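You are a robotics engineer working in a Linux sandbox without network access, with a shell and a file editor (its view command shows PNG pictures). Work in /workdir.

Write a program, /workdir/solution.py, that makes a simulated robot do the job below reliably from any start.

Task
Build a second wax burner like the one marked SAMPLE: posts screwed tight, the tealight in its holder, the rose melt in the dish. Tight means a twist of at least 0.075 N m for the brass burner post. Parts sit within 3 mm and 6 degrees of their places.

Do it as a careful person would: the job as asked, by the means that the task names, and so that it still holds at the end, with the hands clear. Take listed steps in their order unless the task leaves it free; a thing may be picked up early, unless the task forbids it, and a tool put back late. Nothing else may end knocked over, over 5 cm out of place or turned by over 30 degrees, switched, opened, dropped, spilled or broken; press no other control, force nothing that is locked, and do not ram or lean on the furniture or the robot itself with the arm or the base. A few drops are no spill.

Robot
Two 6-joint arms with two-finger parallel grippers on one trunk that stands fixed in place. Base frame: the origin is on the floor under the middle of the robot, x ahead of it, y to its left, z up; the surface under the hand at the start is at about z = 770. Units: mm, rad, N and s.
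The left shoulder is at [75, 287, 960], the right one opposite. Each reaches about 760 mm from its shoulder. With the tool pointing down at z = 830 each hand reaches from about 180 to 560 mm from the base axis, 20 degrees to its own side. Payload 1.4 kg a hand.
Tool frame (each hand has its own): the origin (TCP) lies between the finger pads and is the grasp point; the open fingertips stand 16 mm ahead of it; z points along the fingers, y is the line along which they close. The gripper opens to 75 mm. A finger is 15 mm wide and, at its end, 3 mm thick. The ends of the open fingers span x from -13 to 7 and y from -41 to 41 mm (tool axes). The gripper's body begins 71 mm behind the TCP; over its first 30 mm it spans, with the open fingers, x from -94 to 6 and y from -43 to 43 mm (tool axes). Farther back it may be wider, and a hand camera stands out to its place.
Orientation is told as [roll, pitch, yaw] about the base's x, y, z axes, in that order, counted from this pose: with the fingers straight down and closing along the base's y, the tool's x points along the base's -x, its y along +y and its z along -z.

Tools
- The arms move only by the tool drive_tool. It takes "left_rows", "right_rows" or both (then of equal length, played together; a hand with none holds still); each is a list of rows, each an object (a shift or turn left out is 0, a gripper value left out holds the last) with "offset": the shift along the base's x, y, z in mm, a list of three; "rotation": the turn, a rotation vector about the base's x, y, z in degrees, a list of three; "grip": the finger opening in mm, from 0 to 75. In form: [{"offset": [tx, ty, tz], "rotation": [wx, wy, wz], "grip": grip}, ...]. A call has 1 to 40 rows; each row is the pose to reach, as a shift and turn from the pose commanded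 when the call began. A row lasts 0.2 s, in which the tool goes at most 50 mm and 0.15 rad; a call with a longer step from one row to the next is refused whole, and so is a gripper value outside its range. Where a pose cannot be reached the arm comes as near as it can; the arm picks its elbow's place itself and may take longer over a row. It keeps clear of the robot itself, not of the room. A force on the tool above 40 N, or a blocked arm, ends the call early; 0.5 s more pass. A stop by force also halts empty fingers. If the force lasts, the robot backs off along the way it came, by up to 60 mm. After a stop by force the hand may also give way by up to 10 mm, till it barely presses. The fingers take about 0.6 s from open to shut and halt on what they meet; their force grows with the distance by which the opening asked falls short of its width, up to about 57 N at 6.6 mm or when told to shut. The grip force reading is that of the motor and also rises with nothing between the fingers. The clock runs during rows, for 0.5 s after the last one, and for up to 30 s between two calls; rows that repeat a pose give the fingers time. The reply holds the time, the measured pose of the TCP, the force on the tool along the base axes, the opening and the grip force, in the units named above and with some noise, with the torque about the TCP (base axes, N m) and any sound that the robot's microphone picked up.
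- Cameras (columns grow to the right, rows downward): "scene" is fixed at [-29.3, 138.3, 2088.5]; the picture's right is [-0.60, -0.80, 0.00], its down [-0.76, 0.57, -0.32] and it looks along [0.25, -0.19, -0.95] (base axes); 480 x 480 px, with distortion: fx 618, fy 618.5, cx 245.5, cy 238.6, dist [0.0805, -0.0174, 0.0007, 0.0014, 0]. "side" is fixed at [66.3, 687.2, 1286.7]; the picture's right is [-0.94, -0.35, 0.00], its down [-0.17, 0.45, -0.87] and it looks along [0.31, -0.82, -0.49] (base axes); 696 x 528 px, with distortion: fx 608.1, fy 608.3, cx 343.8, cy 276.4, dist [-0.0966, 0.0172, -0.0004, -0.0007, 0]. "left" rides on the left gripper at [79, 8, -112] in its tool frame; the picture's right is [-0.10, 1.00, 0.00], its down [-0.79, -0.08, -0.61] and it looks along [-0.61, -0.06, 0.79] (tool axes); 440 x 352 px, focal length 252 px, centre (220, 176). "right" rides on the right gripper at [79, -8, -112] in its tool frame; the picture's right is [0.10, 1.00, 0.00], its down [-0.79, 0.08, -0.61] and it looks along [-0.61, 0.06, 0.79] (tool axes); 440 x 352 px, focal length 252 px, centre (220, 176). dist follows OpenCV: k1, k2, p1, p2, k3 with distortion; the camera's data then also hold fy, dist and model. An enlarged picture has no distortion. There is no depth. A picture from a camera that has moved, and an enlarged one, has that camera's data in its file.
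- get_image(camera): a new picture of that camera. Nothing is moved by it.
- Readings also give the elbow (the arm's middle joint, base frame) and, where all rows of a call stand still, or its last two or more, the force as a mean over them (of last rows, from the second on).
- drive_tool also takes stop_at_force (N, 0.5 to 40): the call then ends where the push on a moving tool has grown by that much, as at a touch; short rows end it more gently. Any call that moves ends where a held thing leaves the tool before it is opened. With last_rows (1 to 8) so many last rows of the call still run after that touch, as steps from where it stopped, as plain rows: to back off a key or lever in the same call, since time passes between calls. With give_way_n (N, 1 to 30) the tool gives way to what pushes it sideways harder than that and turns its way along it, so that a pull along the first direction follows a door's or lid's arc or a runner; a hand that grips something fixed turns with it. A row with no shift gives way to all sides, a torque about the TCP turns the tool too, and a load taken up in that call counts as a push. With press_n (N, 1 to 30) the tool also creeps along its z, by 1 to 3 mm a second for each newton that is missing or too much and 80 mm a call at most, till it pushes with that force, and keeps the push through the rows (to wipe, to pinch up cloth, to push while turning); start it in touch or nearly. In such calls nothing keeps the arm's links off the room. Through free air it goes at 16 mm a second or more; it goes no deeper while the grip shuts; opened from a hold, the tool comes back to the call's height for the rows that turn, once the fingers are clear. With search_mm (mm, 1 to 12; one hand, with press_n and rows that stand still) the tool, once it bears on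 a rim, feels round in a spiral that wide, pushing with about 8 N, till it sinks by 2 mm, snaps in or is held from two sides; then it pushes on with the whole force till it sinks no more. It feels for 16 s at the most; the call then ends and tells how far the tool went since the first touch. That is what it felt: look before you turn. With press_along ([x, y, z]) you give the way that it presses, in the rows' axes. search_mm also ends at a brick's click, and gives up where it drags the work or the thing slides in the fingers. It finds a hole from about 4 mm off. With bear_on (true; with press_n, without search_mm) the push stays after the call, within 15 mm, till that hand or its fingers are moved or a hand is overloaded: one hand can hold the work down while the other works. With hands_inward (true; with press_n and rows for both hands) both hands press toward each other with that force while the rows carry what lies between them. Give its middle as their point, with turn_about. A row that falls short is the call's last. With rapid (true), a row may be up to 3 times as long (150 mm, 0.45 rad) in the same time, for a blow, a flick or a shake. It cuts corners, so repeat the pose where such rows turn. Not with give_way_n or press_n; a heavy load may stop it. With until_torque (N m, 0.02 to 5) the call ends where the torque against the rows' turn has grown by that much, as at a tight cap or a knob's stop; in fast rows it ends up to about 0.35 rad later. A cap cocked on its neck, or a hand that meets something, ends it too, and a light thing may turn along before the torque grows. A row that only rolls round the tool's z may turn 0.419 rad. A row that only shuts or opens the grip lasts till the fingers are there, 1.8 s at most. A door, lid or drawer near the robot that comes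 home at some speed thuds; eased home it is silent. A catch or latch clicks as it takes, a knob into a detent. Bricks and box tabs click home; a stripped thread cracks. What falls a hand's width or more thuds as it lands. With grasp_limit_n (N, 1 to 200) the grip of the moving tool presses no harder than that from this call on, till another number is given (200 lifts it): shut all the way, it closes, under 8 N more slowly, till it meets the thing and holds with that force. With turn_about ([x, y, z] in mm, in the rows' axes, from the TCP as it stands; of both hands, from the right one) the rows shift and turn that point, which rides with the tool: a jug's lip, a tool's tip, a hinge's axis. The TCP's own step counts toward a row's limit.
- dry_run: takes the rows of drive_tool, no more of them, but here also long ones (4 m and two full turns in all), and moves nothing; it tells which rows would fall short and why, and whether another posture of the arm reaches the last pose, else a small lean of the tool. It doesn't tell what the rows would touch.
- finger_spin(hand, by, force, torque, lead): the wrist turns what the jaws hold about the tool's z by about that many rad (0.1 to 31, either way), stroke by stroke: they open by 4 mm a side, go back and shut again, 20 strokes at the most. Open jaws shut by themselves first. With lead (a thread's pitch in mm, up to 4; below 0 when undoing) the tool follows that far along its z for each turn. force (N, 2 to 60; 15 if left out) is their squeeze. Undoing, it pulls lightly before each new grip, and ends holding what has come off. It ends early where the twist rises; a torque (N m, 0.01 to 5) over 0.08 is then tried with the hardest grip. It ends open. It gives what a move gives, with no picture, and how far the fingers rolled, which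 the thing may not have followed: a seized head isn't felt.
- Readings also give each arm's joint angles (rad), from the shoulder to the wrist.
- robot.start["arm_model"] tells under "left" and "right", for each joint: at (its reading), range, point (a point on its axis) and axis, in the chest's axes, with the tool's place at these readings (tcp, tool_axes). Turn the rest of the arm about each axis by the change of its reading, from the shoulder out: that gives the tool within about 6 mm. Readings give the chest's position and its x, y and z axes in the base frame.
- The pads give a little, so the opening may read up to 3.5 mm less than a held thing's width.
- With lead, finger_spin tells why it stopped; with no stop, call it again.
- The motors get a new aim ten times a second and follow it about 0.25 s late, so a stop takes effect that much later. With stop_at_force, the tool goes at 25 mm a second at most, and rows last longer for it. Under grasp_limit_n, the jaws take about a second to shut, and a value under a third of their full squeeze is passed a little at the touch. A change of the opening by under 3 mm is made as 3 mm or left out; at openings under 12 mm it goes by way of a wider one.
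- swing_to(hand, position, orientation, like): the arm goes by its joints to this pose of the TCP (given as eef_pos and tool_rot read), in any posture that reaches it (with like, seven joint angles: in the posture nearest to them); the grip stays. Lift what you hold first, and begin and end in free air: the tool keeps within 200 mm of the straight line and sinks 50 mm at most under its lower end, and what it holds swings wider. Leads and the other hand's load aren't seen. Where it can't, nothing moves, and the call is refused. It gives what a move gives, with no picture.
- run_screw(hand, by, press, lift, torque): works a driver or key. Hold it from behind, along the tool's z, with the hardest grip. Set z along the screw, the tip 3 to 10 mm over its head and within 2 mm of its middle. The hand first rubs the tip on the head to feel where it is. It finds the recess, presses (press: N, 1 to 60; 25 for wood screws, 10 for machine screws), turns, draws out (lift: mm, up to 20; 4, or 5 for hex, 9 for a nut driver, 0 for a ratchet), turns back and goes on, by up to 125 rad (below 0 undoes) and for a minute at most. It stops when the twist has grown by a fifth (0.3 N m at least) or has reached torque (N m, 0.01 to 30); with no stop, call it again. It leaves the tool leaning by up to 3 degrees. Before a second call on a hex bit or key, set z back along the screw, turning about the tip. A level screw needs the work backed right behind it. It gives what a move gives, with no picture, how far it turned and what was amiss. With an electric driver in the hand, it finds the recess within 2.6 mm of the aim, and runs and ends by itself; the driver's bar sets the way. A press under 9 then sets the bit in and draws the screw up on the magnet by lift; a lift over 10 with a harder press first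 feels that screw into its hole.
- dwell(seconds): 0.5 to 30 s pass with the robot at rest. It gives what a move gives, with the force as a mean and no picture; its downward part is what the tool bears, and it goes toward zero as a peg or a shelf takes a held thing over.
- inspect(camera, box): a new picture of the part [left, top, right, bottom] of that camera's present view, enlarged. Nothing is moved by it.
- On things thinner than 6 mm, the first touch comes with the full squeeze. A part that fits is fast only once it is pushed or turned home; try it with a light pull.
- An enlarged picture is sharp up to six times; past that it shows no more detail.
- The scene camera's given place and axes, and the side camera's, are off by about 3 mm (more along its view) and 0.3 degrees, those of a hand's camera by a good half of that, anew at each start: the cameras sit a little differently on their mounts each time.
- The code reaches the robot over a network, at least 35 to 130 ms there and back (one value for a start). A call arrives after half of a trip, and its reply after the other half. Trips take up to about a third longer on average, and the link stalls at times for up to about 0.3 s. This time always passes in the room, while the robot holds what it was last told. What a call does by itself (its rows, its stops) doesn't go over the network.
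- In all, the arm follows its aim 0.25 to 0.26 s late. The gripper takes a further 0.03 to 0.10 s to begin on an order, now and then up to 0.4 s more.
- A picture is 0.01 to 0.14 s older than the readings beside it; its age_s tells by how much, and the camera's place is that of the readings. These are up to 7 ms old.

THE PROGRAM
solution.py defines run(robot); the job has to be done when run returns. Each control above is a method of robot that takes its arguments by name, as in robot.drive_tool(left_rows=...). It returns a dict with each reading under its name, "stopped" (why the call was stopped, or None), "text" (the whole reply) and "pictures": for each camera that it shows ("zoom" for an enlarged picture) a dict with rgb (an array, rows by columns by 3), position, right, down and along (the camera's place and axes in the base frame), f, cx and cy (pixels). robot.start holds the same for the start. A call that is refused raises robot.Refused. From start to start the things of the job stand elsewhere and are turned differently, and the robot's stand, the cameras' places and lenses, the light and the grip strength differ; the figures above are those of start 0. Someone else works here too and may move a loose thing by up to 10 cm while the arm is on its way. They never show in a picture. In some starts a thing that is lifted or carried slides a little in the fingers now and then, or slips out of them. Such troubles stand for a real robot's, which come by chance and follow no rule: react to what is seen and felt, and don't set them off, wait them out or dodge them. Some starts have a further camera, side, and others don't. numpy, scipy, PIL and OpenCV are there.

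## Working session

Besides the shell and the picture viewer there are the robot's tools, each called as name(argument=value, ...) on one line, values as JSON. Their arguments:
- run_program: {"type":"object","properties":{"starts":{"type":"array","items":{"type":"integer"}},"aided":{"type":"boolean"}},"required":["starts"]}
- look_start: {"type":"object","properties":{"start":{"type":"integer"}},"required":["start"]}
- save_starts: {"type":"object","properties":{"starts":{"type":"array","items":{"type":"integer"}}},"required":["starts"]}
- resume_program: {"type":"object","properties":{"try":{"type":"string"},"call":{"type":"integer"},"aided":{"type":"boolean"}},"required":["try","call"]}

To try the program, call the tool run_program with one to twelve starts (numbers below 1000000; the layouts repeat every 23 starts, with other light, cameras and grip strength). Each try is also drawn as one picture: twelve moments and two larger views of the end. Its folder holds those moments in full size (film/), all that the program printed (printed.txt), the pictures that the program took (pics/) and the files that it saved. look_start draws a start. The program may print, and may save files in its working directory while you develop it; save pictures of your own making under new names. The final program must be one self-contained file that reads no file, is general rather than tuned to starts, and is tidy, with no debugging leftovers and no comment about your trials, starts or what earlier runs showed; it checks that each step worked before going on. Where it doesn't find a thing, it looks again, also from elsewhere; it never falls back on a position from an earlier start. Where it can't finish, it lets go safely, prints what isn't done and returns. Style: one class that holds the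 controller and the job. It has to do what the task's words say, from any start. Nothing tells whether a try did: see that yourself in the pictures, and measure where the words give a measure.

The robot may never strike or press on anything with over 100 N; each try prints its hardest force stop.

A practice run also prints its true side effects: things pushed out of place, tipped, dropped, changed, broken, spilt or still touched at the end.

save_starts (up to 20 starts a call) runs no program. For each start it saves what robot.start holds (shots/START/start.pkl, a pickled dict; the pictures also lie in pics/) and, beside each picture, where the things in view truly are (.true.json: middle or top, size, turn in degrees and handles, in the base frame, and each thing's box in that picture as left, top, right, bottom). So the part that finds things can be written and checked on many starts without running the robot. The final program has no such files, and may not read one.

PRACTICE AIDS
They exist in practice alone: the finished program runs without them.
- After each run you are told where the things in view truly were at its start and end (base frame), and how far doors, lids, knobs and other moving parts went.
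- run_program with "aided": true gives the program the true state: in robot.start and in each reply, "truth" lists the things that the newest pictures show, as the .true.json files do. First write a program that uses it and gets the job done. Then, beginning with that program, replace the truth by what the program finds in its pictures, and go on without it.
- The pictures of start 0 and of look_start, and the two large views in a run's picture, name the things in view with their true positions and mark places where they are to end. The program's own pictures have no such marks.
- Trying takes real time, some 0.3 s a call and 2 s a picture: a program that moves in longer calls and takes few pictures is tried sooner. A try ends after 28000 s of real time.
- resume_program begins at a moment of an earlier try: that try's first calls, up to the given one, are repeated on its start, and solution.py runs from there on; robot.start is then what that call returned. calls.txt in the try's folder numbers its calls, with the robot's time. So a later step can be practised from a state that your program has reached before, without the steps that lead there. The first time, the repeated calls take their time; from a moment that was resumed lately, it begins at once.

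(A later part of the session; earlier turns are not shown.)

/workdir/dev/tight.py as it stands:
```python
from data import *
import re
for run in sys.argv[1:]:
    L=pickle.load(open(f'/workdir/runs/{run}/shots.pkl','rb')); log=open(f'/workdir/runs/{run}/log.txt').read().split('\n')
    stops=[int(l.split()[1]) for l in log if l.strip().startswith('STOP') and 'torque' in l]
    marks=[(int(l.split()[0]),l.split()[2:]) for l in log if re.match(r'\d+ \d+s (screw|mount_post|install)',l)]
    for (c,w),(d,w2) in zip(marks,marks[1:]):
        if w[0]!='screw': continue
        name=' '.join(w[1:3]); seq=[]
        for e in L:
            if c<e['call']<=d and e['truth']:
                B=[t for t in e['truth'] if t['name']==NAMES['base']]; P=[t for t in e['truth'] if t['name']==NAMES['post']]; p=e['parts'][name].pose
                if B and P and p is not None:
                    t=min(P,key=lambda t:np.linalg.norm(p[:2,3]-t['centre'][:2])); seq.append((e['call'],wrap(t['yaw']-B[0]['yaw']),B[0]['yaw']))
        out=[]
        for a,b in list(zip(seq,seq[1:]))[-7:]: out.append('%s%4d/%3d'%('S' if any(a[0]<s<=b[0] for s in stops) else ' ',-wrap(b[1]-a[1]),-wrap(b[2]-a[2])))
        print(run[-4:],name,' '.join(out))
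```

View /workdir/runs/057_start2006/film.png

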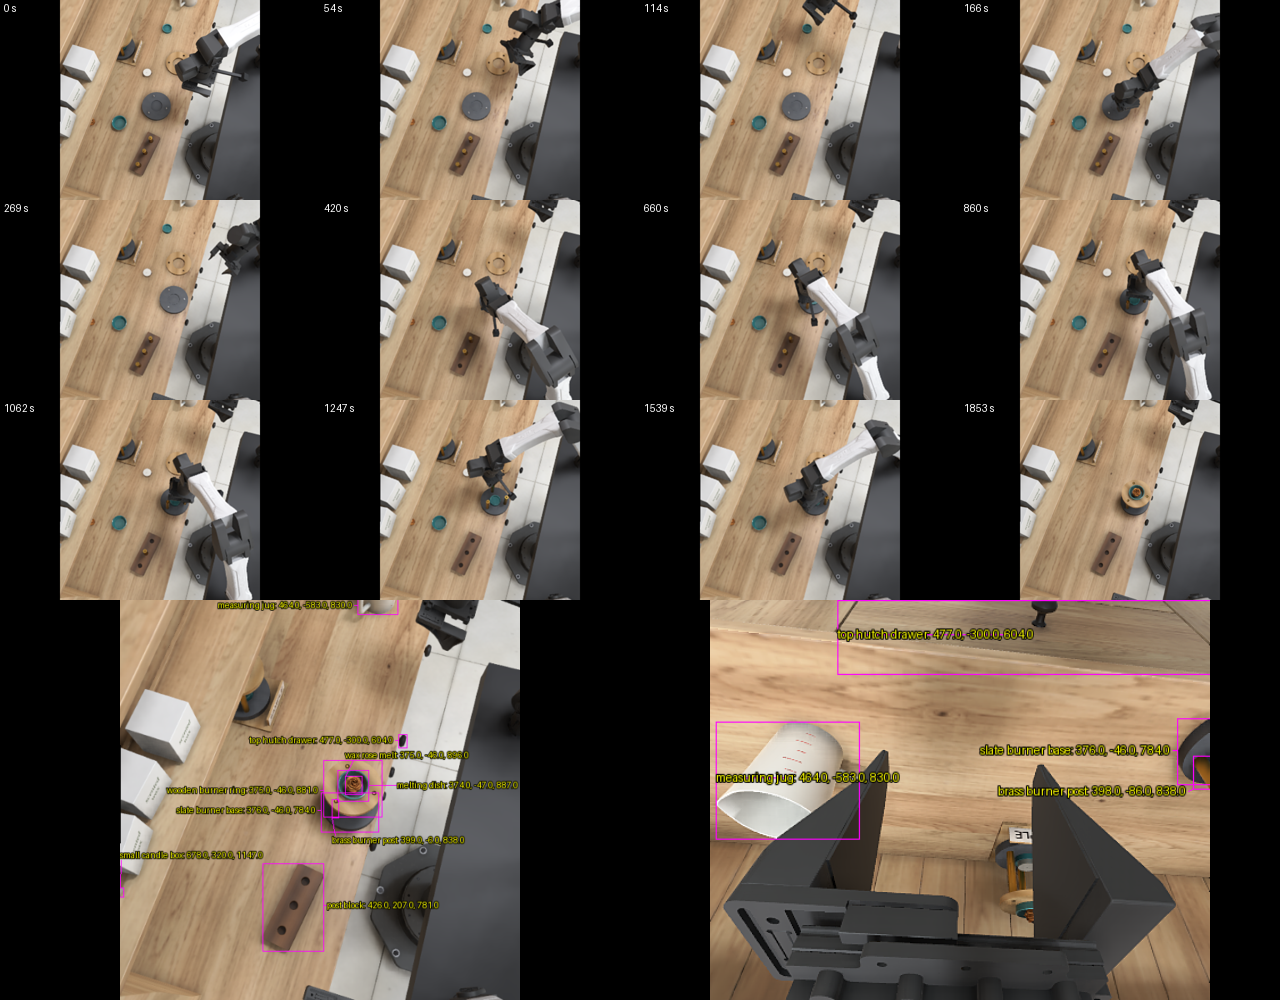

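```bash
cd /workdir; for r in runs/057_* ; do echo "$r $(grep get_image $r/calls.txt | awk '$1>125{printf "%s(%ds) ",$1,$2}')"; done; cd dev; PYTHONPATH=.:$PYTHONPATH python3 tight.py $(cd ../runs; ls -d 056_start12{04,20,21,22,23,25,27,28,29})
```

```text
runs/057_start1224 
runs/057_start2001 735(1550s) 
runs/057_start2002 
runs/057_start2003 
runs/057_start2004 
runs/057_start2005 132(231s) 
runs/057_start2006 
runs/057_start2007 
runs/057_start2008 
runs/057_start2009 
runs/057_start2010 
runs/057_start2011 726(1537s) 
1204 post 1    47/  0    47/  0    47/  0     0/  0    39/  7 S  16/ 19     0/  0
1204 post 2    46/  0    47/  0    46/  1     0/  0    44/  1 S  12/  5     0/  0
1204 post 3    47/  0    47/  0     0/  0 S  42/  1     0/  0 S   7/  0     0/  0
1220 post 1    46/  0    46/  0     1/  0 S  38/  0     0/  0 S   3/  0     0/  0
1220 post 2    47/  0    47/  0     0/  0 S  41/  1     0/  0 S  -3/  1     0/  0
1220 post 3    47/  0     0/  0    46/  0 S  12/  2     1/  0 S  -2/  4     0/  0
1221 post 1    47/  0    46/  0     0/  0 S  43/  2     0/  0 S  -4/  2     0/  0
1221 post 2    47/  0     0/  0    44/  0 S  10/  3     0/  0 S   0/  0     0/  0
1221 post 3    46/  1     0/  0    40/  0 S   6/  1     0/  0 S   0/  3     0/  0
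1222 post 3    47/  0    45/  0    46/  0     0/  0    43/  2     3/ 42     0/  0
1222 post 2   137/  0   138/  2   138/  1 S  51/  1     0/  0 S   2/  2     0/  0
1222 post 1    48/  0    47/  0     0/  0 S  37/  0     0/  0 S   2/  1     0/  0
1223 post 1    47/  0    47/  0    47/  0     0/  0    41/  4 S   2/ 17     0/  0
1223 post 2    46/  1     0/  0    45/  0 S  10/  1     0/  0 S   0/  0     0/  0
1223 post 3    47/  0     0/  0    45/  0 S   2/  1     0/  0 S  -1/  0     0/  0
1225 post 1    46/  1    47/  0     0/  0 S  41/  0     0/  0 S  -2/  0     0/  0
1225 post 3    44/  0    43/  0     0/  0 S  17/  0     0/  0 S   4/  1     0/  0
1225 post 2    47/  0    47/  0     0/  0 S  38/  0     0/  0 S   5/  1     0/  0
1227 post 1    46/  0    47/  0     0/  0 S  41/  1     0/  0 S  -2/  1     0/  0
1227 post 2    47/  0     0/  0    45/  1 S   8/  2     0/  0 S  -2/  1     0/  0
1227 post 3    47/  1    47/  0     0/  0 S  43/  0     0/  0 S   5/  0     0/  0
1228 post 1    47/  0    47/  0     0/  0 S  32/  0     0/  0 S   1/  0     0/  0
1228 post 3    47/  0     0/  0    44/  2 S  15/  0     0/  0 S  -2/  0     0/  0
1228 post 2    46/  0     0/  0    46/  0 S  11/  1     0/  0 S  -1/  1     0/  0
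1229 post 1    46/  0    45/  0     0/  0 S  40/  4     0/  0 S  -2/  0     0/  0
1229 post 2    47/  0     0/  0    41/  0 S   6/  0     0/  0 S  -1/  4     0/  0
1229 post 3    46/  0    47/  0     0/  0 S  40/  0     0/  0 S   3/  0     0/  0
```

run_program(starts=[2012,2013,2014,2015,2016,2017,2018,2019,2020,2021,2022,2023], aided=false)

```text
start 2012: the program ran to its end; ended at 1777 s after 860 calls; force stops 0; side effects: none; picture: runs/058_start2012/film.png
truly, at the start (base frame, mm): slate burner base middle [416.0, -45.0, 784.0], turned -85.0 degrees; tealight holder middle [561.0, -99.0, 777.0], turned -124.0 degrees; tealight middle [349.0, -153.0, 778.0], turned -81.0 degrees; wooden burner ring middle [440.0, -261.0, 776.0], turned -90.0 degrees; melting dish middle [301.0, 86.0, 782.0], turned 176.0 degrees; wax rose melt middle [327.0, 189.0, 787.0], turned 72.0 degrees; brass burner post middle [483.0, 207.0, 824.0], turned -95.0 degrees; brass burner post middle [477.0, 152.0, 824.0], turned -95.0 degrees; brass burner post middle [472.0, 97.0, 824.0], turned -95.0 degrees; sample wax burner middle [632.0, -230.0, 846.0], turned -90.0 degrees; small candle box middle [618.0, 40.0, 1147.0], turned -92.0 degrees; post block middle [477.0, 152.0, 781.0], turned -95.0 degrees; small candle box middle [628.0, 320.0, 1147.0], turned -90.0 degrees; top hutch drawer middle [427.0, -300.0, 604.0], slid to 0.0 (shut 0.0, open 368.0)
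truly, at the end (base frame, mm): slate burner base middle [358.0, 13.0, 784.0], turned -97.0 degrees; tealight holder middle [358.0, 13.0, 793.0], turned 138.0 degrees; tealight middle [358.0, 13.0, 799.0], turned -155.0 degrees; wooden burner ring middle [357.0, 13.0, 881.0], turned -97.0 degrees; melting dish middle [356.0, 13.0, 887.0], turned 171.0 degrees; wax rose melt middle [356.0, 13.0, 896.0], turned 50.0 degrees; brass burner post middle [330.0, -24.0, 838.0], turned -79.0 degrees; brass burner post middle [339.0, 55.0, 838.0], turned -160.0 degrees; brass burner post middle [403.0, 8.0, 838.0], turned 146.0 degrees; measuring jug middle [415.0, -582.0, 830.0], turned 70.0 degrees; post block middle [472.0, 154.0, 781.0], turned -97.0 degrees; small candle box middle [628.0, 320.0, 1147.0], turned -90.0 degrees; top hutch drawer middle [427.0, -300.0, 604.0], slid to 0.0 (shut 0.0, open 368.0); small candle box middle [618.0, 230.0, 1147.0], turned -85.0 degrees; sample wax burner middle [632.0, -230.0, 846.0], turned -90.0 degrees
truly, parts that move: top hutch drawer slides from 0 (shut) to 368 (open) mm: 0 at the start, 0 to 0 on the way, 0 at the end; middle hutch drawer slides from 0 (shut) to 368 (open) mm: 0 at the start, 0 to 0 on the way, 0 at the end; left hutch door turns from 0 (shut) to 108 (open) degrees: 0 at the start, 0 to 0 on the way, 0 at the end
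The wax burner is built.

start 2013: the program ran to its end; ended at 1686 s after 805 calls; force stops 0; side effects: none; picture: runs/058_start2013/film.png
truly, at the start (base frame, mm): slate burner base middle [406.0, 24.0, 784.0], turned -90.0 degrees; tealight holder middle [299.0, 14.0, 777.0], turned -81.0 degrees; tealight middle [345.0, -314.0, 778.0], turned -174.0 degrees; wooden burner ring middle [379.0, -146.0, 776.0], turned -132.0 degrees; melting dish middle [392.0, 185.0, 782.0], turned -58.0 degrees; wax rose melt middle [372.0, 282.0, 787.0], turned 6.0 degrees; brass burner post middle [590.0, 243.0, 824.0], turned -96.0 degrees; brass burner post middle [584.0, 188.0, 824.0], turned -96.0 degrees; brass burner post middle [578.0, 133.0, 824.0], turned -96.0 degrees; post block middle [584.0, 188.0, 781.0], turned -96.0 degrees; small candle box middle [618.0, 280.0, 1147.0], turned -85.0 degrees; small candle box middle [628.0, 190.0, 1147.0], turned -95.0 degrees; small candle box middle [618.0, 90.0, 1147.0], turned -92.0 degrees; small candle box middle [628.0, 370.0, 1147.0], turned -90.0 degrees; sample wax burner middle [632.0, -180.0, 846.0], turned -90.0 degrees
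truly, at the end (base frame, mm): slate burner base middle [338.0, 78.0, 784.0], turned -117.0 degrees; tealight holder middle [338.0, 78.0, 793.0], turned -133.0 degrees; tealight middle [337.0, 78.0, 799.0], turned -15.0 degrees; wooden burner ring middle [338.0, 77.0, 881.0], turned -117.0 degrees; melting dish middle [338.0, 76.0, 887.0], turned 20.0 degrees; wax rose melt middle [339.0, 76.0, 896.0], turned -31.0 degrees; brass burner post middle [300.0, 52.0, 838.0], turned -170.0 degrees; brass burner post middle [335.0, 124.0, 838.0], turned -177.0 degrees; brass burner post middle [379.0, 57.0, 838.0], turned 115.0 degrees; measuring jug middle [415.0, -532.0, 830.0], turned 70.0 degrees; six-petal silicone mould middle [628.0, -350.0, 1119.0], turned 90.0 degrees; small candle box middle [628.0, 370.0, 1147.0], turned -90.0 degrees; small candle box middle [618.0, 280.0, 1147.0], turned -85.0 degrees; post block middle [574.0, 191.0, 781.0], turned -99.0 degrees; top hutch drawer middle [427.0, -250.0, 604.0], slid to 0.0 (shut 0.0, open 368.0); small candle box middle [628.0, 190.0, 1147.0], turned -95.0 degrees
truly, parts that move: top hutch drawer slides from 0 (shut) to 368 (open) mm: 0 at the start, 0 to 0 on the way, 0 at the end; left hutch door turns from 0 (shut) to 108 (open) degrees: 0 at the start, 0 to 0 on the way, 0 at the end; middle hutch drawer slides from 0 (shut) to 368 (open) mm: 0 at the start, 0 to 0 on the way, 0 at the end
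The wax burner is built.

start 2014: the program ran to its end; ended at 2476 s after 1276 calls; force stops 0; side effects: none; picture: runs/058_start2014/film.png
truly, at the start (base frame, mm): slate burner base middle [547.0, 29.0, 784.0], turned -146.0 degrees; tealight holder middle [699.0, 17.0, 777.0], turned -93.0 degrees; tealight middle [470.0, -273.0, 778.0], turned -127.0 degrees; wooden burner ring middle [581.0, -215.0, 776.0], turned -4.0 degrees; melting dish middle [463.0, -151.0, 782.0], turned -1.0 degrees; wax rose melt middle [649.0, 271.0, 787.0], turned 84.0 degrees; brass burner post middle [524.0, 281.0, 824.0], turned -95.0 degrees; brass burner post middle [520.0, 226.0, 824.0], turned -95.0 degrees; brass burner post middle [515.0, 171.0, 824.0], turned -95.0 degrees; measuring jug middle [564.0, -533.0, 830.0], turned 70.0 degrees; post block middle [520.0, 226.0, 781.0], turned -95.0 degrees
truly, at the end (base frame, mm): slate burner base middle [479.0, -216.0, 784.0], turned 166.0 degrees; tealight holder middle [478.0, -216.0, 793.0], turned -149.0 degrees; tealight middle [477.0, -216.0, 799.0], turned 5.0 degrees; wooden burner ring middle [479.0, -216.0, 881.0], turned 46.0 degrees; melting dish middle [480.0, -216.0, 887.0], turned -10.0 degrees; wax rose melt middle [479.0, -216.0, 896.0], turned 35.0 degrees; brass burner post middle [446.0, -184.0, 838.0], turned -152.0 degrees; brass burner post middle [523.0, -203.0, 838.0], turned 148.0 degrees; brass burner post middle [468.0, -261.0, 838.0], turned -80.0 degrees; measuring jug middle [564.0, -533.0, 830.0], turned 70.0 degrees; post block middle [512.0, 223.0, 781.0], turned -97.0 degrees
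truly, parts that move: top hutch drawer slides from 0 (shut) to 368 (open) mm: 0 at the start, 0 to 0 on the way, 0 at the end; middle hutch drawer slides from 0 (shut) to 368 (open) mm: 0 at the start, 0 to 0 on the way, 0 at the end; left hutch door turns from 0 (shut) to 108 (open) degrees: 0 at the start, 0 to 0 on the way, 0 at the end
The wax burner is built.

start 2015: the program ran to its end; ended at 1907 s after 923 calls; force stops 0; side effects: none; picture: runs/058_start2015/film.png
truly, at the start (base frame, mm): slate burner base middle [587.0, -173.0, 784.0], turned -94.0 degrees; tealight holder middle [438.0, -73.0, 777.0], turned 176.0 degrees; tealight middle [398.0, -218.0, 778.0], turned -78.0 degrees; wooden burner ring middle [439.0, -342.0, 776.0], turned -111.0 degrees; melting dish middle [319.0, 2.0, 782.0], turned -72.0 degrees; wax rose melt middle [402.0, 156.0, 787.0], turned -159.0 degrees; brass burner post middle [487.0, 155.0, 824.0], turned -92.0 degrees; brass burner post middle [485.0, 100.0, 824.0], turned -92.0 degrees; brass burner post middle [483.0, 45.0, 824.0], turned -92.0 degrees; post block middle [485.0, 100.0, 781.0], turned -92.0 degrees; small candle box middle [618.0, 130.0, 1147.0], turned -85.0 degrees; small candle box middle [628.0, 40.0, 1147.0], turned -95.0 degrees; small candle box middle [628.0, 220.0, 1147.0], turned -90.0 degrees; small candle box middle [618.0, -60.0, 1147.0], turned -92.0 degrees; sample wax burner middle [632.0, -330.0, 846.0], turned -90.0 degrees
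truly, at the end (base frame, mm): slate burner base middle [368.0, -78.0, 784.0], turned -80.0 degrees; tealight holder middle [368.0, -79.0, 793.0], turned 165.0 degrees; tealight middle [367.0, -79.0, 799.0], turned -78.0 degrees; wooden burner ring middle [368.0, -79.0, 881.0], turned -80.0 degrees; melting dish middle [367.0, -79.0, 887.0], turned -103.0 degrees; wax rose melt middle [367.0, -78.0, 896.0], turned 170.0 degrees; brass burner post middle [339.0, -43.0, 838.0], turned -148.0 degrees; brass burner post middle [352.0, -122.0, 838.0], turned -91.0 degrees; brass burner post middle [414.0, -71.0, 838.0], turned 153.0 degrees; measuring jug middle [414.0, -683.0, 830.0], turned 70.0 degrees; six-petal silicone mould middle [628.0, -500.0, 1119.0], turned 90.0 degrees; top hutch drawer middle [427.0, -400.0, 604.0], slid to 0.0 (shut 0.0, open 368.0); sample wax burner middle [632.0, -330.0, 846.0], turned -90.0 degrees; post block middle [479.0, 100.0, 781.0], turned -91.0 degrees; small candle box middle [628.0, 220.0, 1147.0], turned -90.0 degrees
truly, parts that move: top hutch drawer slides from 0 (shut) to 368 (open) mm: 0 at the start, 0 to 0 on the way, 0 at the end; left hutch door turns from 0 (shut) to 108 (open) degrees: 0 at the start, 0 to 0 on the way, 0 at the end; middle hutch drawer slides from 0 (shut) to 368 (open) mm: 0 at the start, 0 to 0 on the way, 0 at the end
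The wax burner is built.

start 2016: the program ran to its end; ended at 1681 s after 803 calls; force stops 0; side effects: none; picture: runs/058_start2016/film.png
truly, at the start (base frame, mm): slate burner base middle [546.0, -92.0, 784.0], turned -43.0 degrees; tealight holder middle [377.0, -115.0, 777.0], turned -82.0 degrees; tealight middle [321.0, -371.0, 778.0], turned 106.0 degrees; wooden burner ring middle [364.0, -252.0, 776.0], turned -82.0 degrees; melting dish middle [331.0, 74.0, 782.0], turned -60.0 degrees; wax rose melt middle [523.0, 38.0, 787.0], turned -141.0 degrees; brass burner post middle [423.0, 194.0, 824.0], turned -89.0 degrees; brass burner post middle [425.0, 139.0, 824.0], turned -89.0 degrees; brass burner post middle [426.0, 84.0, 824.0], turned -89.0 degrees; post block middle [425.0, 139.0, 781.0], turned -89.0 degrees; small candle box middle [618.0, -10.0, 1147.0], turned -92.0 degrees; small candle box middle [628.0, 90.0, 1147.0], turned -95.0 degrees; sample wax burner middle [632.0, -280.0, 846.0], turned -90.0 degrees; small candle box middle [618.0, 180.0, 1147.0], turned -85.0 degrees; small candle box middle [628.0, 270.0, 1147.0], turned -90.0 degrees
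truly, at the end (base frame, mm): slate burner base middle [340.0, -87.0, 784.0], turned -67.0 degrees; tealight holder middle [340.0, -86.0, 793.0], turned -90.0 degrees; tealight middle [341.0, -85.0, 799.0], turned 148.0 degrees; wooden burner ring middle [340.0, -87.0, 881.0], turned -67.0 degrees; melting dish middle [341.0, -87.0, 887.0], turned -86.0 degrees; wax rose melt middle [340.0, -87.0, 896.0], turned -93.0 degrees; brass burner post middle [382.0, -69.0, 838.0], turned -174.0 degrees; brass burner post middle [303.0, -59.0, 838.0], turned -155.0 degrees; brass burner post middle [334.0, -132.0, 838.0], turned -79.0 degrees; measuring jug middle [415.0, -632.0, 830.0], turned 70.0 degrees; post block middle [421.0, 135.0, 781.0], turned -89.0 degrees; six-petal silicone mould middle [628.0, -450.0, 1119.0], turned 90.0 degrees; top hutch drawer middle [427.0, -350.0, 604.0], slid to 0.0 (shut 0.0, open 368.0); small candle box middle [628.0, 270.0, 1147.0], turned -90.0 degrees; sample wax burner middle [632.0, -280.0, 846.0], turned -90.0 degrees; small candle box middle [618.0, 180.0, 1147.0], turned -85.0 degrees
truly, parts that move: top hutch drawer slides from 0 (shut) to 368 (open) mm: 0 at the start, 0 to 0 on the way, 0 at the end; middle hutch drawer slides from 0 (shut) to 368 (open) mm: 0 at the start, 0 to 0 on the way, 0 at the end; left hutch door turns from 0 (shut) to 108 (open) degrees: 0 at the start, 0 to 0 on the way, 0 at the end
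The wax burner is built.

start 2017: the program ran to its end; ended at 1685 s after 824 calls; force stops 0; side effects: none; picture: runs/058_start2017/film.png
truly, at the start (base frame, mm): slate burner base middle [339.0, -46.0, 784.0], turned 24.0 degrees; tealight holder middle [513.0, -97.0, 777.0], turned 103.0 degrees; tealight middle [309.0, -249.0, 778.0], turned 154.0 degrees; wooden burner ring middle [429.0, -226.0, 776.0], turned -100.0 degrees; melting dish middle [344.0, 110.0, 782.0], turned -116.0 degrees; wax rose melt middle [342.0, 199.0, 787.0], turned 169.0 degrees; brass burner post middle [552.0, 156.0, 824.0], turned -106.0 degrees; brass burner post middle [537.0, 104.0, 824.0], turned -106.0 degrees; brass burner post middle [521.0, 51.0, 824.0], turned -106.0 degrees; sample wax burner middle [632.0, -230.0, 846.0], turned -90.0 degrees; small candle box middle [618.0, 40.0, 1147.0], turned -92.0 degrees; post block middle [537.0, 104.0, 781.0], turned -106.0 degrees; six-petal silicone mould middle [628.0, -400.0, 1119.0], turned 90.0 degrees; top hutch drawer middle [427.0, -300.0, 604.0], slid to 0.0 (shut 0.0, open 368.0)
truly, at the end (base frame, mm): slate burner base middle [329.0, -37.0, 784.0], turned -8.0 degrees; tealight holder middle [328.0, -38.0, 793.0], turned 94.0 degrees; tealight middle [328.0, -38.0, 799.0], turned -134.0 degrees; wooden burner ring middle [329.0, -37.0, 881.0], turned -8.0 degrees; melting dish middle [330.0, -37.0, 887.0], turned -124.0 degrees; wax rose melt middle [331.0, -37.0, 896.0], turned 135.0 degrees; brass burner post middle [287.0, -55.0, 838.0], turned -116.0 degrees; brass burner post middle [335.0, 8.0, 838.0], turned 153.0 degrees; brass burner post middle [366.0, -65.0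, 838.0], turned -41.0 degrees; measuring jug middle [415.0, -582.0, 830.0], turned 70.0 degrees; six-petal silicone mould middle [628.0, -400.0, 1119.0], turned 90.0 degrees; nine-petal silicone mould middle [628.0, -510.0, 1119.0], turned 120.0 degrees; top hutch drawer middle [427.0, -300.0, 604.0], slid to 0.0 (shut 0.0, open 368.0); small candle box middle [618.0, 230.0, 1147.0], turned -85.0 degrees; sample wax burner middle [632.0, -230.0, 846.0], turned -90.0 degrees; post block middle [529.0, 100.0, 781.0], turned -108.0 degrees
truly, parts that move: top hutch drawer slides from 0 (shut) to 368 (open) mm: 0 at the start, 0 to 0 on the way, 0 at the end; middle hutch drawer slides from 0 (shut) to 368 (open) mm: 0 at the start, 0 to 0 on the way, 0 at the end; left hutch door turns from 0 (shut) to 108 (open) degrees: 0 at the start, 0 to 0 on the way, 0 at the end
The wax burner is built.

start 2018: the program ran to its end; ended at 1759 s after 883 calls; force stops 0; side effects: none; picture: runs/058_start2018/film.png
truly, at the start (base frame, mm): slate burner base middle [568.0, 45.0, 784.0], turned 105.0 degrees; tealight holder middle [399.0, 20.0, 777.0], turned -114.0 degrees; tealight middle [378.0, -220.0, 778.0], turned 25.0 degrees; wooden burner ring middle [506.0, -175.0, 776.0], turned 119.0 degrees; melting dish middle [374.0, 150.0, 782.0], turned 155.0 degrees; wax rose melt middle [591.0, 345.0, 787.0], turned 9.0 degrees; brass burner post middle [448.0, 353.0, 824.0], turned -92.0 degrees; brass burner post middle [446.0, 298.0, 824.0], turned -92.0 degrees; brass burner post middle [444.0, 243.0, 824.0], turned -92.0 degrees; post block middle [446.0, 298.0, 781.0], turned -92.0 degrees
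truly, at the end (base frame, mm): slate burner base middle [383.0, -52.0, 784.0], turned 104.0 degrees; tealight holder middle [384.0, -52.0, 793.0], turned -134.0 degrees; tealight middle [384.0, -51.0, 799.0], turned 89.0 degrees; wooden burner ring middle [383.0, -51.0, 881.0], turned 105.0 degrees; melting dish middle [383.0, -51.0, 887.0], turned 140.0 degrees; wax rose melt middle [383.0, -51.0, 896.0], turned -36.0 degrees; brass burner post middle [396.0, -7.0, 838.0], turned -165.0 degrees; brass burner post middle [339.0, -63.0, 838.0], turned -99.0 degrees; brass burner post middle [415.0, -84.0, 838.0], turned -48.0 degrees; measuring jug middle [464.0, -483.0, 830.0], turned 70.0 degrees; post block middle [437.0, 294.0, 781.0], turned -91.0 degrees; nine-petal silicone mould middle [678.0, -410.0, 1119.0], turned 120.0 degrees; small candle box middle [668.0, 330.0, 1147.0], turned -85.0 degrees; six-petal silicone mould middle [678.0, -300.0, 1119.0], turned 90.0 degrees; small candle box middle [678.0, 420.0, 1147.0], turned -90.0 degrees; four-petal silicone mould middle [678.0, -530.0, 1119.0], turned 150.0 degrees
truly, parts that move: top hutch drawer slides from 0 (shut) to 368 (open) mm: 0 at the start, 0 to 0 on the way, 0 at the end; left hutch door turns from 0 (shut) to 108 (open) degrees: 0 at the start, 0 to 0 on the way, 0 at the end; middle hutch drawer slides from 0 (shut) to 368 (open) mm: 0 at the start, 0 to 0 on the way, 0 at the end
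The wax burner is built.

start 2019: the program ran to its end; ended at 1735 s after 856 calls; force stops 0; side effects: none; picture: runs/058_start2019/film.png
truly, at the start (base frame, mm): slate burner base middle [425.0, -52.0, 784.0], turned -17.0 degrees; tealight holder middle [319.0, -264.0, 777.0], turned -166.0 degrees; tealight middle [318.0, -191.0, 778.0], turned 127.0 degrees; wooden burner ring middle [434.0, -219.0, 776.0], turned 3.0 degrees; melting dish middle [283.0, -4.0, 782.0], turned -168.0 degrees; wax rose melt middle [512.0, 223.0, 787.0], turned 66.0 degrees; brass burner post middle [346.0, 250.0, 824.0], turned -69.0 degrees; brass burner post middle [365.0, 199.0, 824.0], turned -69.0 degrees; brass burner post middle [384.0, 147.0, 824.0], turned -69.0 degrees; post block middle [365.0, 199.0, 781.0], turned -69.0 degrees; small candle box middle [618.0, 230.0, 1147.0], turned -85.0 degrees; small candle box middle [628.0, 140.0, 1147.0], turned -95.0 degrees; small candle box middle [618.0, 40.0, 1147.0], turned -92.0 degrees; sample wax burner middle [632.0, -230.0, 846.0], turned -90.0 degrees; small candle box middle [628.0, 320.0, 1147.0], turned -90.0 degrees; top hutch drawer middle [427.0, -300.0, 604.0], slid to 0.0 (shut 0.0, open 368.0)
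truly, at the end (base frame, mm): slate burner base middle [356.0, -53.0, 784.0], turned -27.0 degrees; tealight holder middle [357.0, -53.0, 793.0], turned -178.0 degrees; tealight middle [357.0, -54.0, 799.0], turned 171.0 degrees; wooden burner ring middle [356.0, -53.0, 881.0], turned -27.0 degrees; melting dish middle [357.0, -52.0, 887.0], turned 146.0 degrees; wax rose melt middle [357.0, -51.0, 896.0], turned 24.0 degrees; brass burner post middle [377.0, -12.0, 838.0], turned -133.0 degrees; brass burner post middle [310.0, -56.0, 838.0], turned -75.0 degrees; brass burner post middle [382.0, -91.0, 838.0], turned -29.0 degrees; measuring jug middle [415.0, -582.0, 830.0], turned 70.0 degrees; post block middle [359.0, 199.0, 781.0], turned -69.0 degrees; six-petal silicone mould middle [628.0, -400.0, 1119.0], turned 90.0 degrees; small candle box middle [628.0, 320.0, 1147.0], turned -90.0 degrees; small candle box middle [618.0, 230.0, 1147.0], turned -85.0 degrees; top hutch drawer middle [427.0, -300.0, 604.0], slid to 0.0 (shut 0.0, open 368.0); sample wax burner middle [632.0, -230.0, 846.0], turned -90.0 degrees
truly, parts that move: top hutch drawer slides from 0 (shut) to 368 (open) mm: 0 at the start, 0 to 0 on the way, 0 at the end; left hutch door turns from 0 (shut) to 108 (open) degrees: 0 at the start, 0 to 0 on the way, 0 at the end; middle hutch drawer slides from 0 (shut) to 368 (open) mm: 0 at the start, 0 to 0 on the way, 0 at the end
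The wax burner is built.

start 2020: the program ran to its end; ended at 1715 s after 853 calls; force stops 0; side effects: none; picture: runs/058_start2020/film.png
truly, at the start (base frame, mm): slate burner base middle [461.0, 44.0, 784.0], turned -89.0 degrees; tealight holder middle [333.0, 81.0, 777.0], turned 93.0 degrees; tealight middle [436.0, -245.0, 778.0], turned -143.0 degrees; wooden burner ring middle [444.0, -103.0, 776.0], turned -88.0 degrees; melting dish middle [322.0, -5.0, 782.0], turned -124.0 degrees; wax rose melt middle [457.0, 387.0, 787.0], turned 134.0 degrees; brass burner post middle [419.0, 269.0, 824.0], turned -101.0 degrees; brass burner post middle [408.0, 215.0, 824.0], turned -101.0 degrees; brass burner post middle [398.0, 161.0, 824.0], turned -101.0 degrees; sample wax burner middle [632.0, -180.0, 846.0], turned -90.0 degrees; post block middle [408.0, 215.0, 781.0], turned -101.0 degrees; small candle box middle [618.0, 90.0, 1147.0], turned -92.0 degrees; six-petal silicone mould middle [628.0, -350.0, 1119.0], turned 90.0 degrees; top hutch drawer middle [427.0, -250.0, 604.0], slid to 0.0 (shut 0.0, open 368.0); small candle box middle [628.0, 370.0, 1147.0], turned -90.0 degrees
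truly, at the end (base frame, mm): slate burner base middle [345.0, 23.0, 784.0], turned -118.0 degrees; tealight holder middle [345.0, 23.0, 793.0], turned 60.0 degrees; tealight middle [346.0, 22.0, 799.0], turned -122.0 degrees; wooden burner ring middle [344.0, 23.0, 881.0], turned 2.0 degrees; melting dish middle [344.0, 21.0, 887.0], turned -102.0 degrees; wax rose melt middle [344.0, 23.0, 896.0], turned 91.0 degrees; brass burner post middle [306.0, -1.0, 838.0], turned -102.0 degrees; brass burner post middle [343.0, 69.0, 838.0], turned -137.0 degrees; brass burner post middle [386.0, 1.0, 838.0], turned -35.0 degrees; measuring jug middle [414.0, -533.0, 830.0], turned 70.0 degrees; post block middle [403.0, 215.0, 781.0], turned -100.0 degrees; six-petal silicone mould middle [628.0, -350.0, 1119.0], turned 90.0 degrees; nine-petal silicone mould middle [628.0, -460.0, 1119.0], turned 120.0 degrees; small candle box middle [628.0, 370.0, 1147.0], turned -90.0 degrees; small candle box middle [618.0, 280.0, 1147.0], turned -85.0 degrees; top hutch drawer middle [427.0, -250.0, 604.0], slid to 0.0 (shut 0.0, open 368.0)
truly, parts that move: top hutch drawer slides from 0 (shut) to 368 (open) mm: 0 at the start, 0 to 0 on the way, 0 at the end; middle hutch drawer slides from 0 (shut) to 368 (open) mm: 0 at the start, 0 to 0 on the way, 0 at the end; left hutch door turns from 0 (shut) to 108 (open) degrees: 0 at the start, 0 to 0 on the way, 0 at the end
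The wax burner is built.

start 2021: the program ran to its end; ended at 1689 s after 822 calls; force stops 0; side effects: none; picture: runs/058_start2021/film.png
truly, at the start (base frame, mm): slate burner base middle [489.0, 27.0, 784.0], turned -121.0 degrees; tealight holder middle [356.0, -85.0, 777.0], turned -162.0 degrees; tealight middle [320.0, -164.0, 778.0], turned 4.0 degrees; wooden burner ring middle [434.0, -264.0, 776.0], turned -3.0 degrees; melting dish middle [324.0, 155.0, 782.0], turned -35.0 degrees; wax rose melt middle [335.0, 325.0, 787.0], turned 156.0 degrees; brass burner post middle [473.0, 312.0, 824.0], turned -80.0 degrees; brass burner post middle [482.0, 258.0, 824.0], turned -80.0 degrees; brass burner post middle [492.0, 204.0, 824.0], turned -80.0 degrees; small candle box middle [618.0, 90.0, 1147.0], turned -92.0 degrees; post block middle [482.0, 258.0, 781.0], turned -80.0 degrees; sample wax burner middle [632.0, -180.0, 846.0], turned -90.0 degrees
truly, at the end (base frame, mm): slate burner base middle [323.0, 32.0, 784.0], turned 158.0 degrees; tealight holder middle [323.0, 33.0, 793.0], turned 171.0 degrees; tealight middle [323.0, 33.0, 799.0], turned -9.0 degrees; wooden burner ring middle [322.0, 32.0, 881.0], turned 38.0 degrees; melting dish middle [322.0, 33.0, 887.0], turned -52.0 degrees; wax rose melt middle [322.0, 33.0, 896.0], turned 99.0 degrees; brass burner post middle [369.0, 38.0, 838.0], turned 138.0 degrees; brass burner post middle [295.0, 69.0, 838.0], turned -141.0 degrees; brass burner post middle [305.0, -10.0, 838.0], turned -120.0 degrees; measuring jug middle [414.0, -533.0, 830.0], turned 70.0 degrees; post block middle [474.0, 256.0, 781.0], turned -81.0 degrees; six-petal silicone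 mould middle [628.0, -350.0, 1119.0], turned 90.0 degrees; nine-petal silicone mould middle [628.0, -460.0, 1119.0], turned 120.0 degrees; small candle box middle [628.0, 370.0, 1147.0], turned -90.0 degrees; small candle box middle [618.0, 280.0, 1147.0], turned -85.0 degrees; four-petal silicone mould middle [628.0, -580.0, 1119.0], turned 150.0 degrees
truly, parts that move: top hutch drawer slides from 0 (shut) to 368 (open) mm: 0 at the start, 0 to 0 on the way, 0 at the end; left hutch door turns from 0 (shut) to 108 (open) degrees: 0 at the start, 0 to 0 on the way, 0 at the end; middle hutch drawer slides from 0 (shut) to 368 (open) mm: 0 at the start, 0 to 0 on the way, 0 at the end
The wax burner is built.

start 2022: the program ran to its end; ended at 1728 s after 862 calls; force stops 0; side effects: none; picture: runs/058_start2022/film.png
truly, at the start (base frame, mm): slate burner base middle [504.0, -67.0, 784.0], turned -22.0 degrees; tealight holder middle [378.0, 92.0, 777.0], turned -75.0 degrees; tealight middle [349.0, -175.0, 778.0], turned 60.0 degrees; wooden burner ring middle [504.0, -319.0, 776.0], turned -82.0 degrees; melting dish middle [354.0, -63.0, 782.0], turned -91.0 degrees; wax rose melt middle [387.0, 245.0, 787.0], turned 171.0 degrees; brass burner post middle [513.0, 179.0, 824.0], turned -89.0 degrees; brass burner post middle [514.0, 124.0, 824.0], turned -89.0 degrees; brass burner post middle [514.0, 69.0, 824.0], turned -89.0 degrees; post block middle [514.0, 124.0, 781.0], turned -89.0 degrees; small candle box middle [668.0, -10.0, 1147.0], turned -92.0 degrees; small candle box middle [678.0, 90.0, 1147.0], turned -95.0 degrees; sample wax burner middle [682.0, -280.0, 846.0], turned -90.0 degrees
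truly, at the end (base frame, mm): slate burner base middle [382.0, -69.0, 784.0], turned -53.0 degrees; tealight holder middle [382.0, -69.0, 793.0], turned -118.0 degrees; tealight middle [382.0, -69.0, 799.0], turned 157.0 degrees; wooden burner ring middle [382.0, -69.0, 881.0], turned -53.0 degrees; melting dish middle [382.0, -69.0, 887.0], turned -99.0 degrees; wax rose melt middle [382.0, -68.0, 896.0], turned 129.0 degrees; brass burner post middle [419.0, -41.0, 838.0], turned -176.0 degrees; brass burner post middle [340.0, -51.0, 838.0], turned -123.0 degrees; brass burner post middle [388.0, -115.0, 838.0], turned -46.0 degrees; measuring jug middle [464.0, -633.0, 830.0], turned 70.0 degrees; post block middle [506.0, 126.0, 781.0], turned -88.0 degrees; six-petal silicone mould middle [678.0, -450.0, 1119.0], turned 90.0 degrees; top hutch drawer middle [477.0, -350.0, 604.0], slid to 0.0 (shut 0.0, open 368.0)
truly, parts that move: top hutch drawer slides from 0 (shut) to 368 (open) mm: 0 at the start, 0 to 0 on the way, 0 at the end; left hutch door turns from 0 (shut) to 108 (open) degrees: 0 at the start, 0 to 0 on the way, 0 at the end; middle hutch drawer slides from 0 (shut) to 368 (open) mm: 0 at the start, 0 to 0 on the way, 0 at the end
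The wax burner is built.

start 2023: the program ran to its end; ended at 1690 s after 821 calls; force stops 0; side effects: none; picture: runs/058_start2023/film.png
truly, at the start (base frame, mm): slate burner base middle [409.0, 25.0, 784.0], turned -89.0 degrees; tealight holder middle [330.0, -137.0, 777.0], turned 51.0 degrees; tealight middle [302.0, -26.0, 778.0], turned -57.0 degrees; wooden burner ring middle [407.0, -271.0, 776.0], turned -110.0 degrees; melting dish middle [465.0, -132.0, 782.0], turned 86.0 degrees; wax rose melt middle [364.0, 219.0, 787.0], turned -137.0 degrees; brass burner post middle [447.0, 268.0, 824.0], turned -88.0 degrees; brass burner post middle [448.0, 213.0, 824.0], turned -88.0 degrees; brass burner post middle [450.0, 158.0, 824.0], turned -88.0 degrees; post block middle [448.0, 213.0, 781.0], turned -88.0 degrees; small candle box middle [618.0, 280.0, 1147.0], turned -85.0 degrees; small candle box middle [628.0, 190.0, 1147.0], turned -95.0 degrees; small candle box middle [618.0, 90.0, 1147.0], turned -92.0 degrees; small candle box middle [628.0, 370.0, 1147.0], turned -90.0 degrees; sample wax burner middle [632.0, -180.0, 846.0], turned -90.0 degrees
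truly, at the end (base frame, mm): slate burner base middle [329.0, 61.0, 784.0], turned -126.0 degrees; tealight holder middle [330.0, 62.0, 793.0], turned 20.0 degrees; tealight middle [329.0, 62.0, 799.0], turned -142.0 degrees; wooden burner ring middle [329.0, 61.0, 881.0], turned -126.0 degrees; melting dish middle [329.0, 60.0, 887.0], turned 81.0 degrees; wax rose melt middle [329.0, 61.0, 896.0], turned -158.0 degrees; brass burner post middle [366.0, 34.0, 838.0], turned 106.0 degrees; brass burner post middle [334.0, 107.0, 838.0], turned -165.0 degrees; brass burner post middle [287.0, 42.0, 838.0], turned -122.0 degrees; measuring jug middle [415.0, -532.0, 830.0], turned 70.0 degrees; post block middle [443.0, 209.0, 781.0], turned -87.0 degrees; six-petal silicone mould middle [628.0, -350.0, 1119.0], turned 90.0 degrees; nine-petal silicone mould middle [628.0, -460.0, 1119.0], turned 120.0 degrees; small candle box middle [628.0, 370.0, 1147.0], turned -90.0 degrees; small candle box middle [618.0, 280.0, 1147.0], turned -85.0 degrees; four-petal silicone mould middle [628.0, -580.0, 1119.0], turned 150.0 degrees
truly, parts that move: top hutch drawer slides from 0 (shut) to 368 (open) mm: 0 at the start, 0 to 0 on the way, 0 at the end; middle hutch drawer slides from 0 (shut) to 368 (open) mm: 0 at the start, 0 to 0 on the way, 0 at the end; left hutch door turns from 0 (shut) to 108 (open) degrees: 0 at the start, 0 to 0 on the way, 0 at the end
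The wax burner is built.
```

```bash
cd /workdir; for r in runs/058_*; do [ -d "$r" ] && echo "$r $(grep get_image $r/calls.txt | awk '$1>125{printf "%s ",$1}')"; done; echo; for r in runs/057_* runs/058_*; do [ -d "$r" ] && echo "$r: $(tail -n 2 $r/printed.txt | tr '\n' '|')"; done; python3 -m py_compile solution.py && echo compiled; wc -l solution.py; ls -la solution.py; ls runs | tail -n 30; ls runs/058_start2023
```

```text
runs/058_start2012 698 704 
runs/058_start2013 
runs/058_start2014 639 644 
runs/058_start2015 183 
runs/058_start2016 
runs/058_start2017 690 697 702 
runs/058_start2018 
runs/058_start2019 
runs/058_start2020 
runs/058_start2021 130 666 
runs/058_start2022 
runs/058_start2023 

runs/057_start1224: The wax burner is built.|
runs/057_start2001: The wax burner is built.|
runs/057_start2002: The wax burner is built.|
runs/057_start2003: The wax burner is built.|
runs/057_start2004: The wax burner is built.|
runs/057_start2005: The wax burner is built.|
runs/057_start2006: The wax burner is built.|
runs/057_start2007: The wax burner is built.|
runs/057_start2008: The wax burner is built.|
runs/057_start2009: The wax burner is built.|
runs/057_start2010: The wax burner is built.|
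runs/057_start2011: The wax burner is built.|
runs/058_start2012: The wax burner is built.|
runs/058_start2013: The wax burner is built.|
runs/058_start2014: The wax burner is built.|
runs/058_start2015: The wax burner is built.|
runs/058_start2016: The wax burner is built.|
runs/058_start2017: The wax burner is built.|
runs/058_start2018: The wax burner is built.|
runs/058_start2019: The wax burner is built.|
runs/058_start2020: The wax burner is built.|
runs/058_start2021: The wax burner is built.|
runs/058_start2022: The wax burner is built.|
runs/058_start2023: The wax burner is built.|
compiled
2126 solution.py
-rw-r--r-- 1 agent agent 117385 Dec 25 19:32 solution.py
056_start1224
056_start1225
056_start1226
056_start1227
056_start1228
056_start1229
057_start1224
057_start2001
057_start2002
057_start2003
057_start2004
057_start2005
057_start2006
057_start2007
057_start2008
057_start2009
057_start2010
057_start2011
058_start2012
058_start2013
058_start2014
058_start2015
058_start2016
058_start2017
058_start2018
058_start2019
058_start2020
058_start2021
058_start2022
058_start2023
calls.txt
film
film.png
pics
printed.txt
solution.py
```

```bash
cd /workdir; cmp solution.py runs/058_start2023/solution.py && cmp solution.py runs/057_start2001/solution.py && echo same-file
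for r in runs/057_start2001 runs/057_start2005 runs/057_start2011 runs/058_start2012 runs/058_start2014 runs/058_start2015 runs/058_start2017 runs/058_start2021; do echo "=== $r"; cat $r/printed.txt | head -n 20; grep get_image $r/calls.txt | awk '$1>125'; done; echo; sed -n 680,706p runs/058_start2012/calls.txt | cut -c1-260
```

```text
same-file
=== runs/057_start2001
The wax burner is built.
735 1550.5 s get_image
=== runs/057_start2005
The wax burner is built.
132 231.0 s get_image
=== runs/057_start2011
The wax burner is built.
726 1537.5 s get_image
=== runs/058_start2012
The wax burner is built.
698 1520.8 s get_image
704 1531.7 s get_image
=== runs/058_start2014
The wax burner is built.
639 1199.0 s get_image
644 1208.7 s get_image
=== runs/058_start2015
The wax burner is built.
183 291.4 s get_image
=== runs/058_start2017
The wax burner is built.
690 1458.6 s get_image
697 1471.0 s get_image
702 1487.9 s get_image
=== runs/058_start2021
The wax burner is built.
130 207.4 s get_image
666 1452.9 s get_image

680 1488.4 s inspect
681 1491.7 s drive_tool
682 1494.4 s drive_tool
683 1494.4 s inspect
684 1497.9 s drive_tool
685 1498.8 s drive_tool
686 1499.9 s drive_tool
687 1499.9 s inspect
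688 1503.0 s drive_tool
689 1504.3 s drive_tool
690 1504.3 s inspect
691 1513.4 s drive_tool
692 1516.2 s drive_tool
693 1517.2 s drive_tool
694 1517.2 s inspect
695 1519.2 s drive_tool
696 1520.6 s drive_tool
697 1520.7 s inspect
698 1520.8 s get_image
699 1521.4 s inspect
700 1524.0 s drive_tool
701 1527.0 s drive_tool
702 1530.7 s drive_tool
703 1531.6 s drive_tool
704 1531.7 s get_image
705 1531.8 s inspect
706 1535.2 s drive_tool
```

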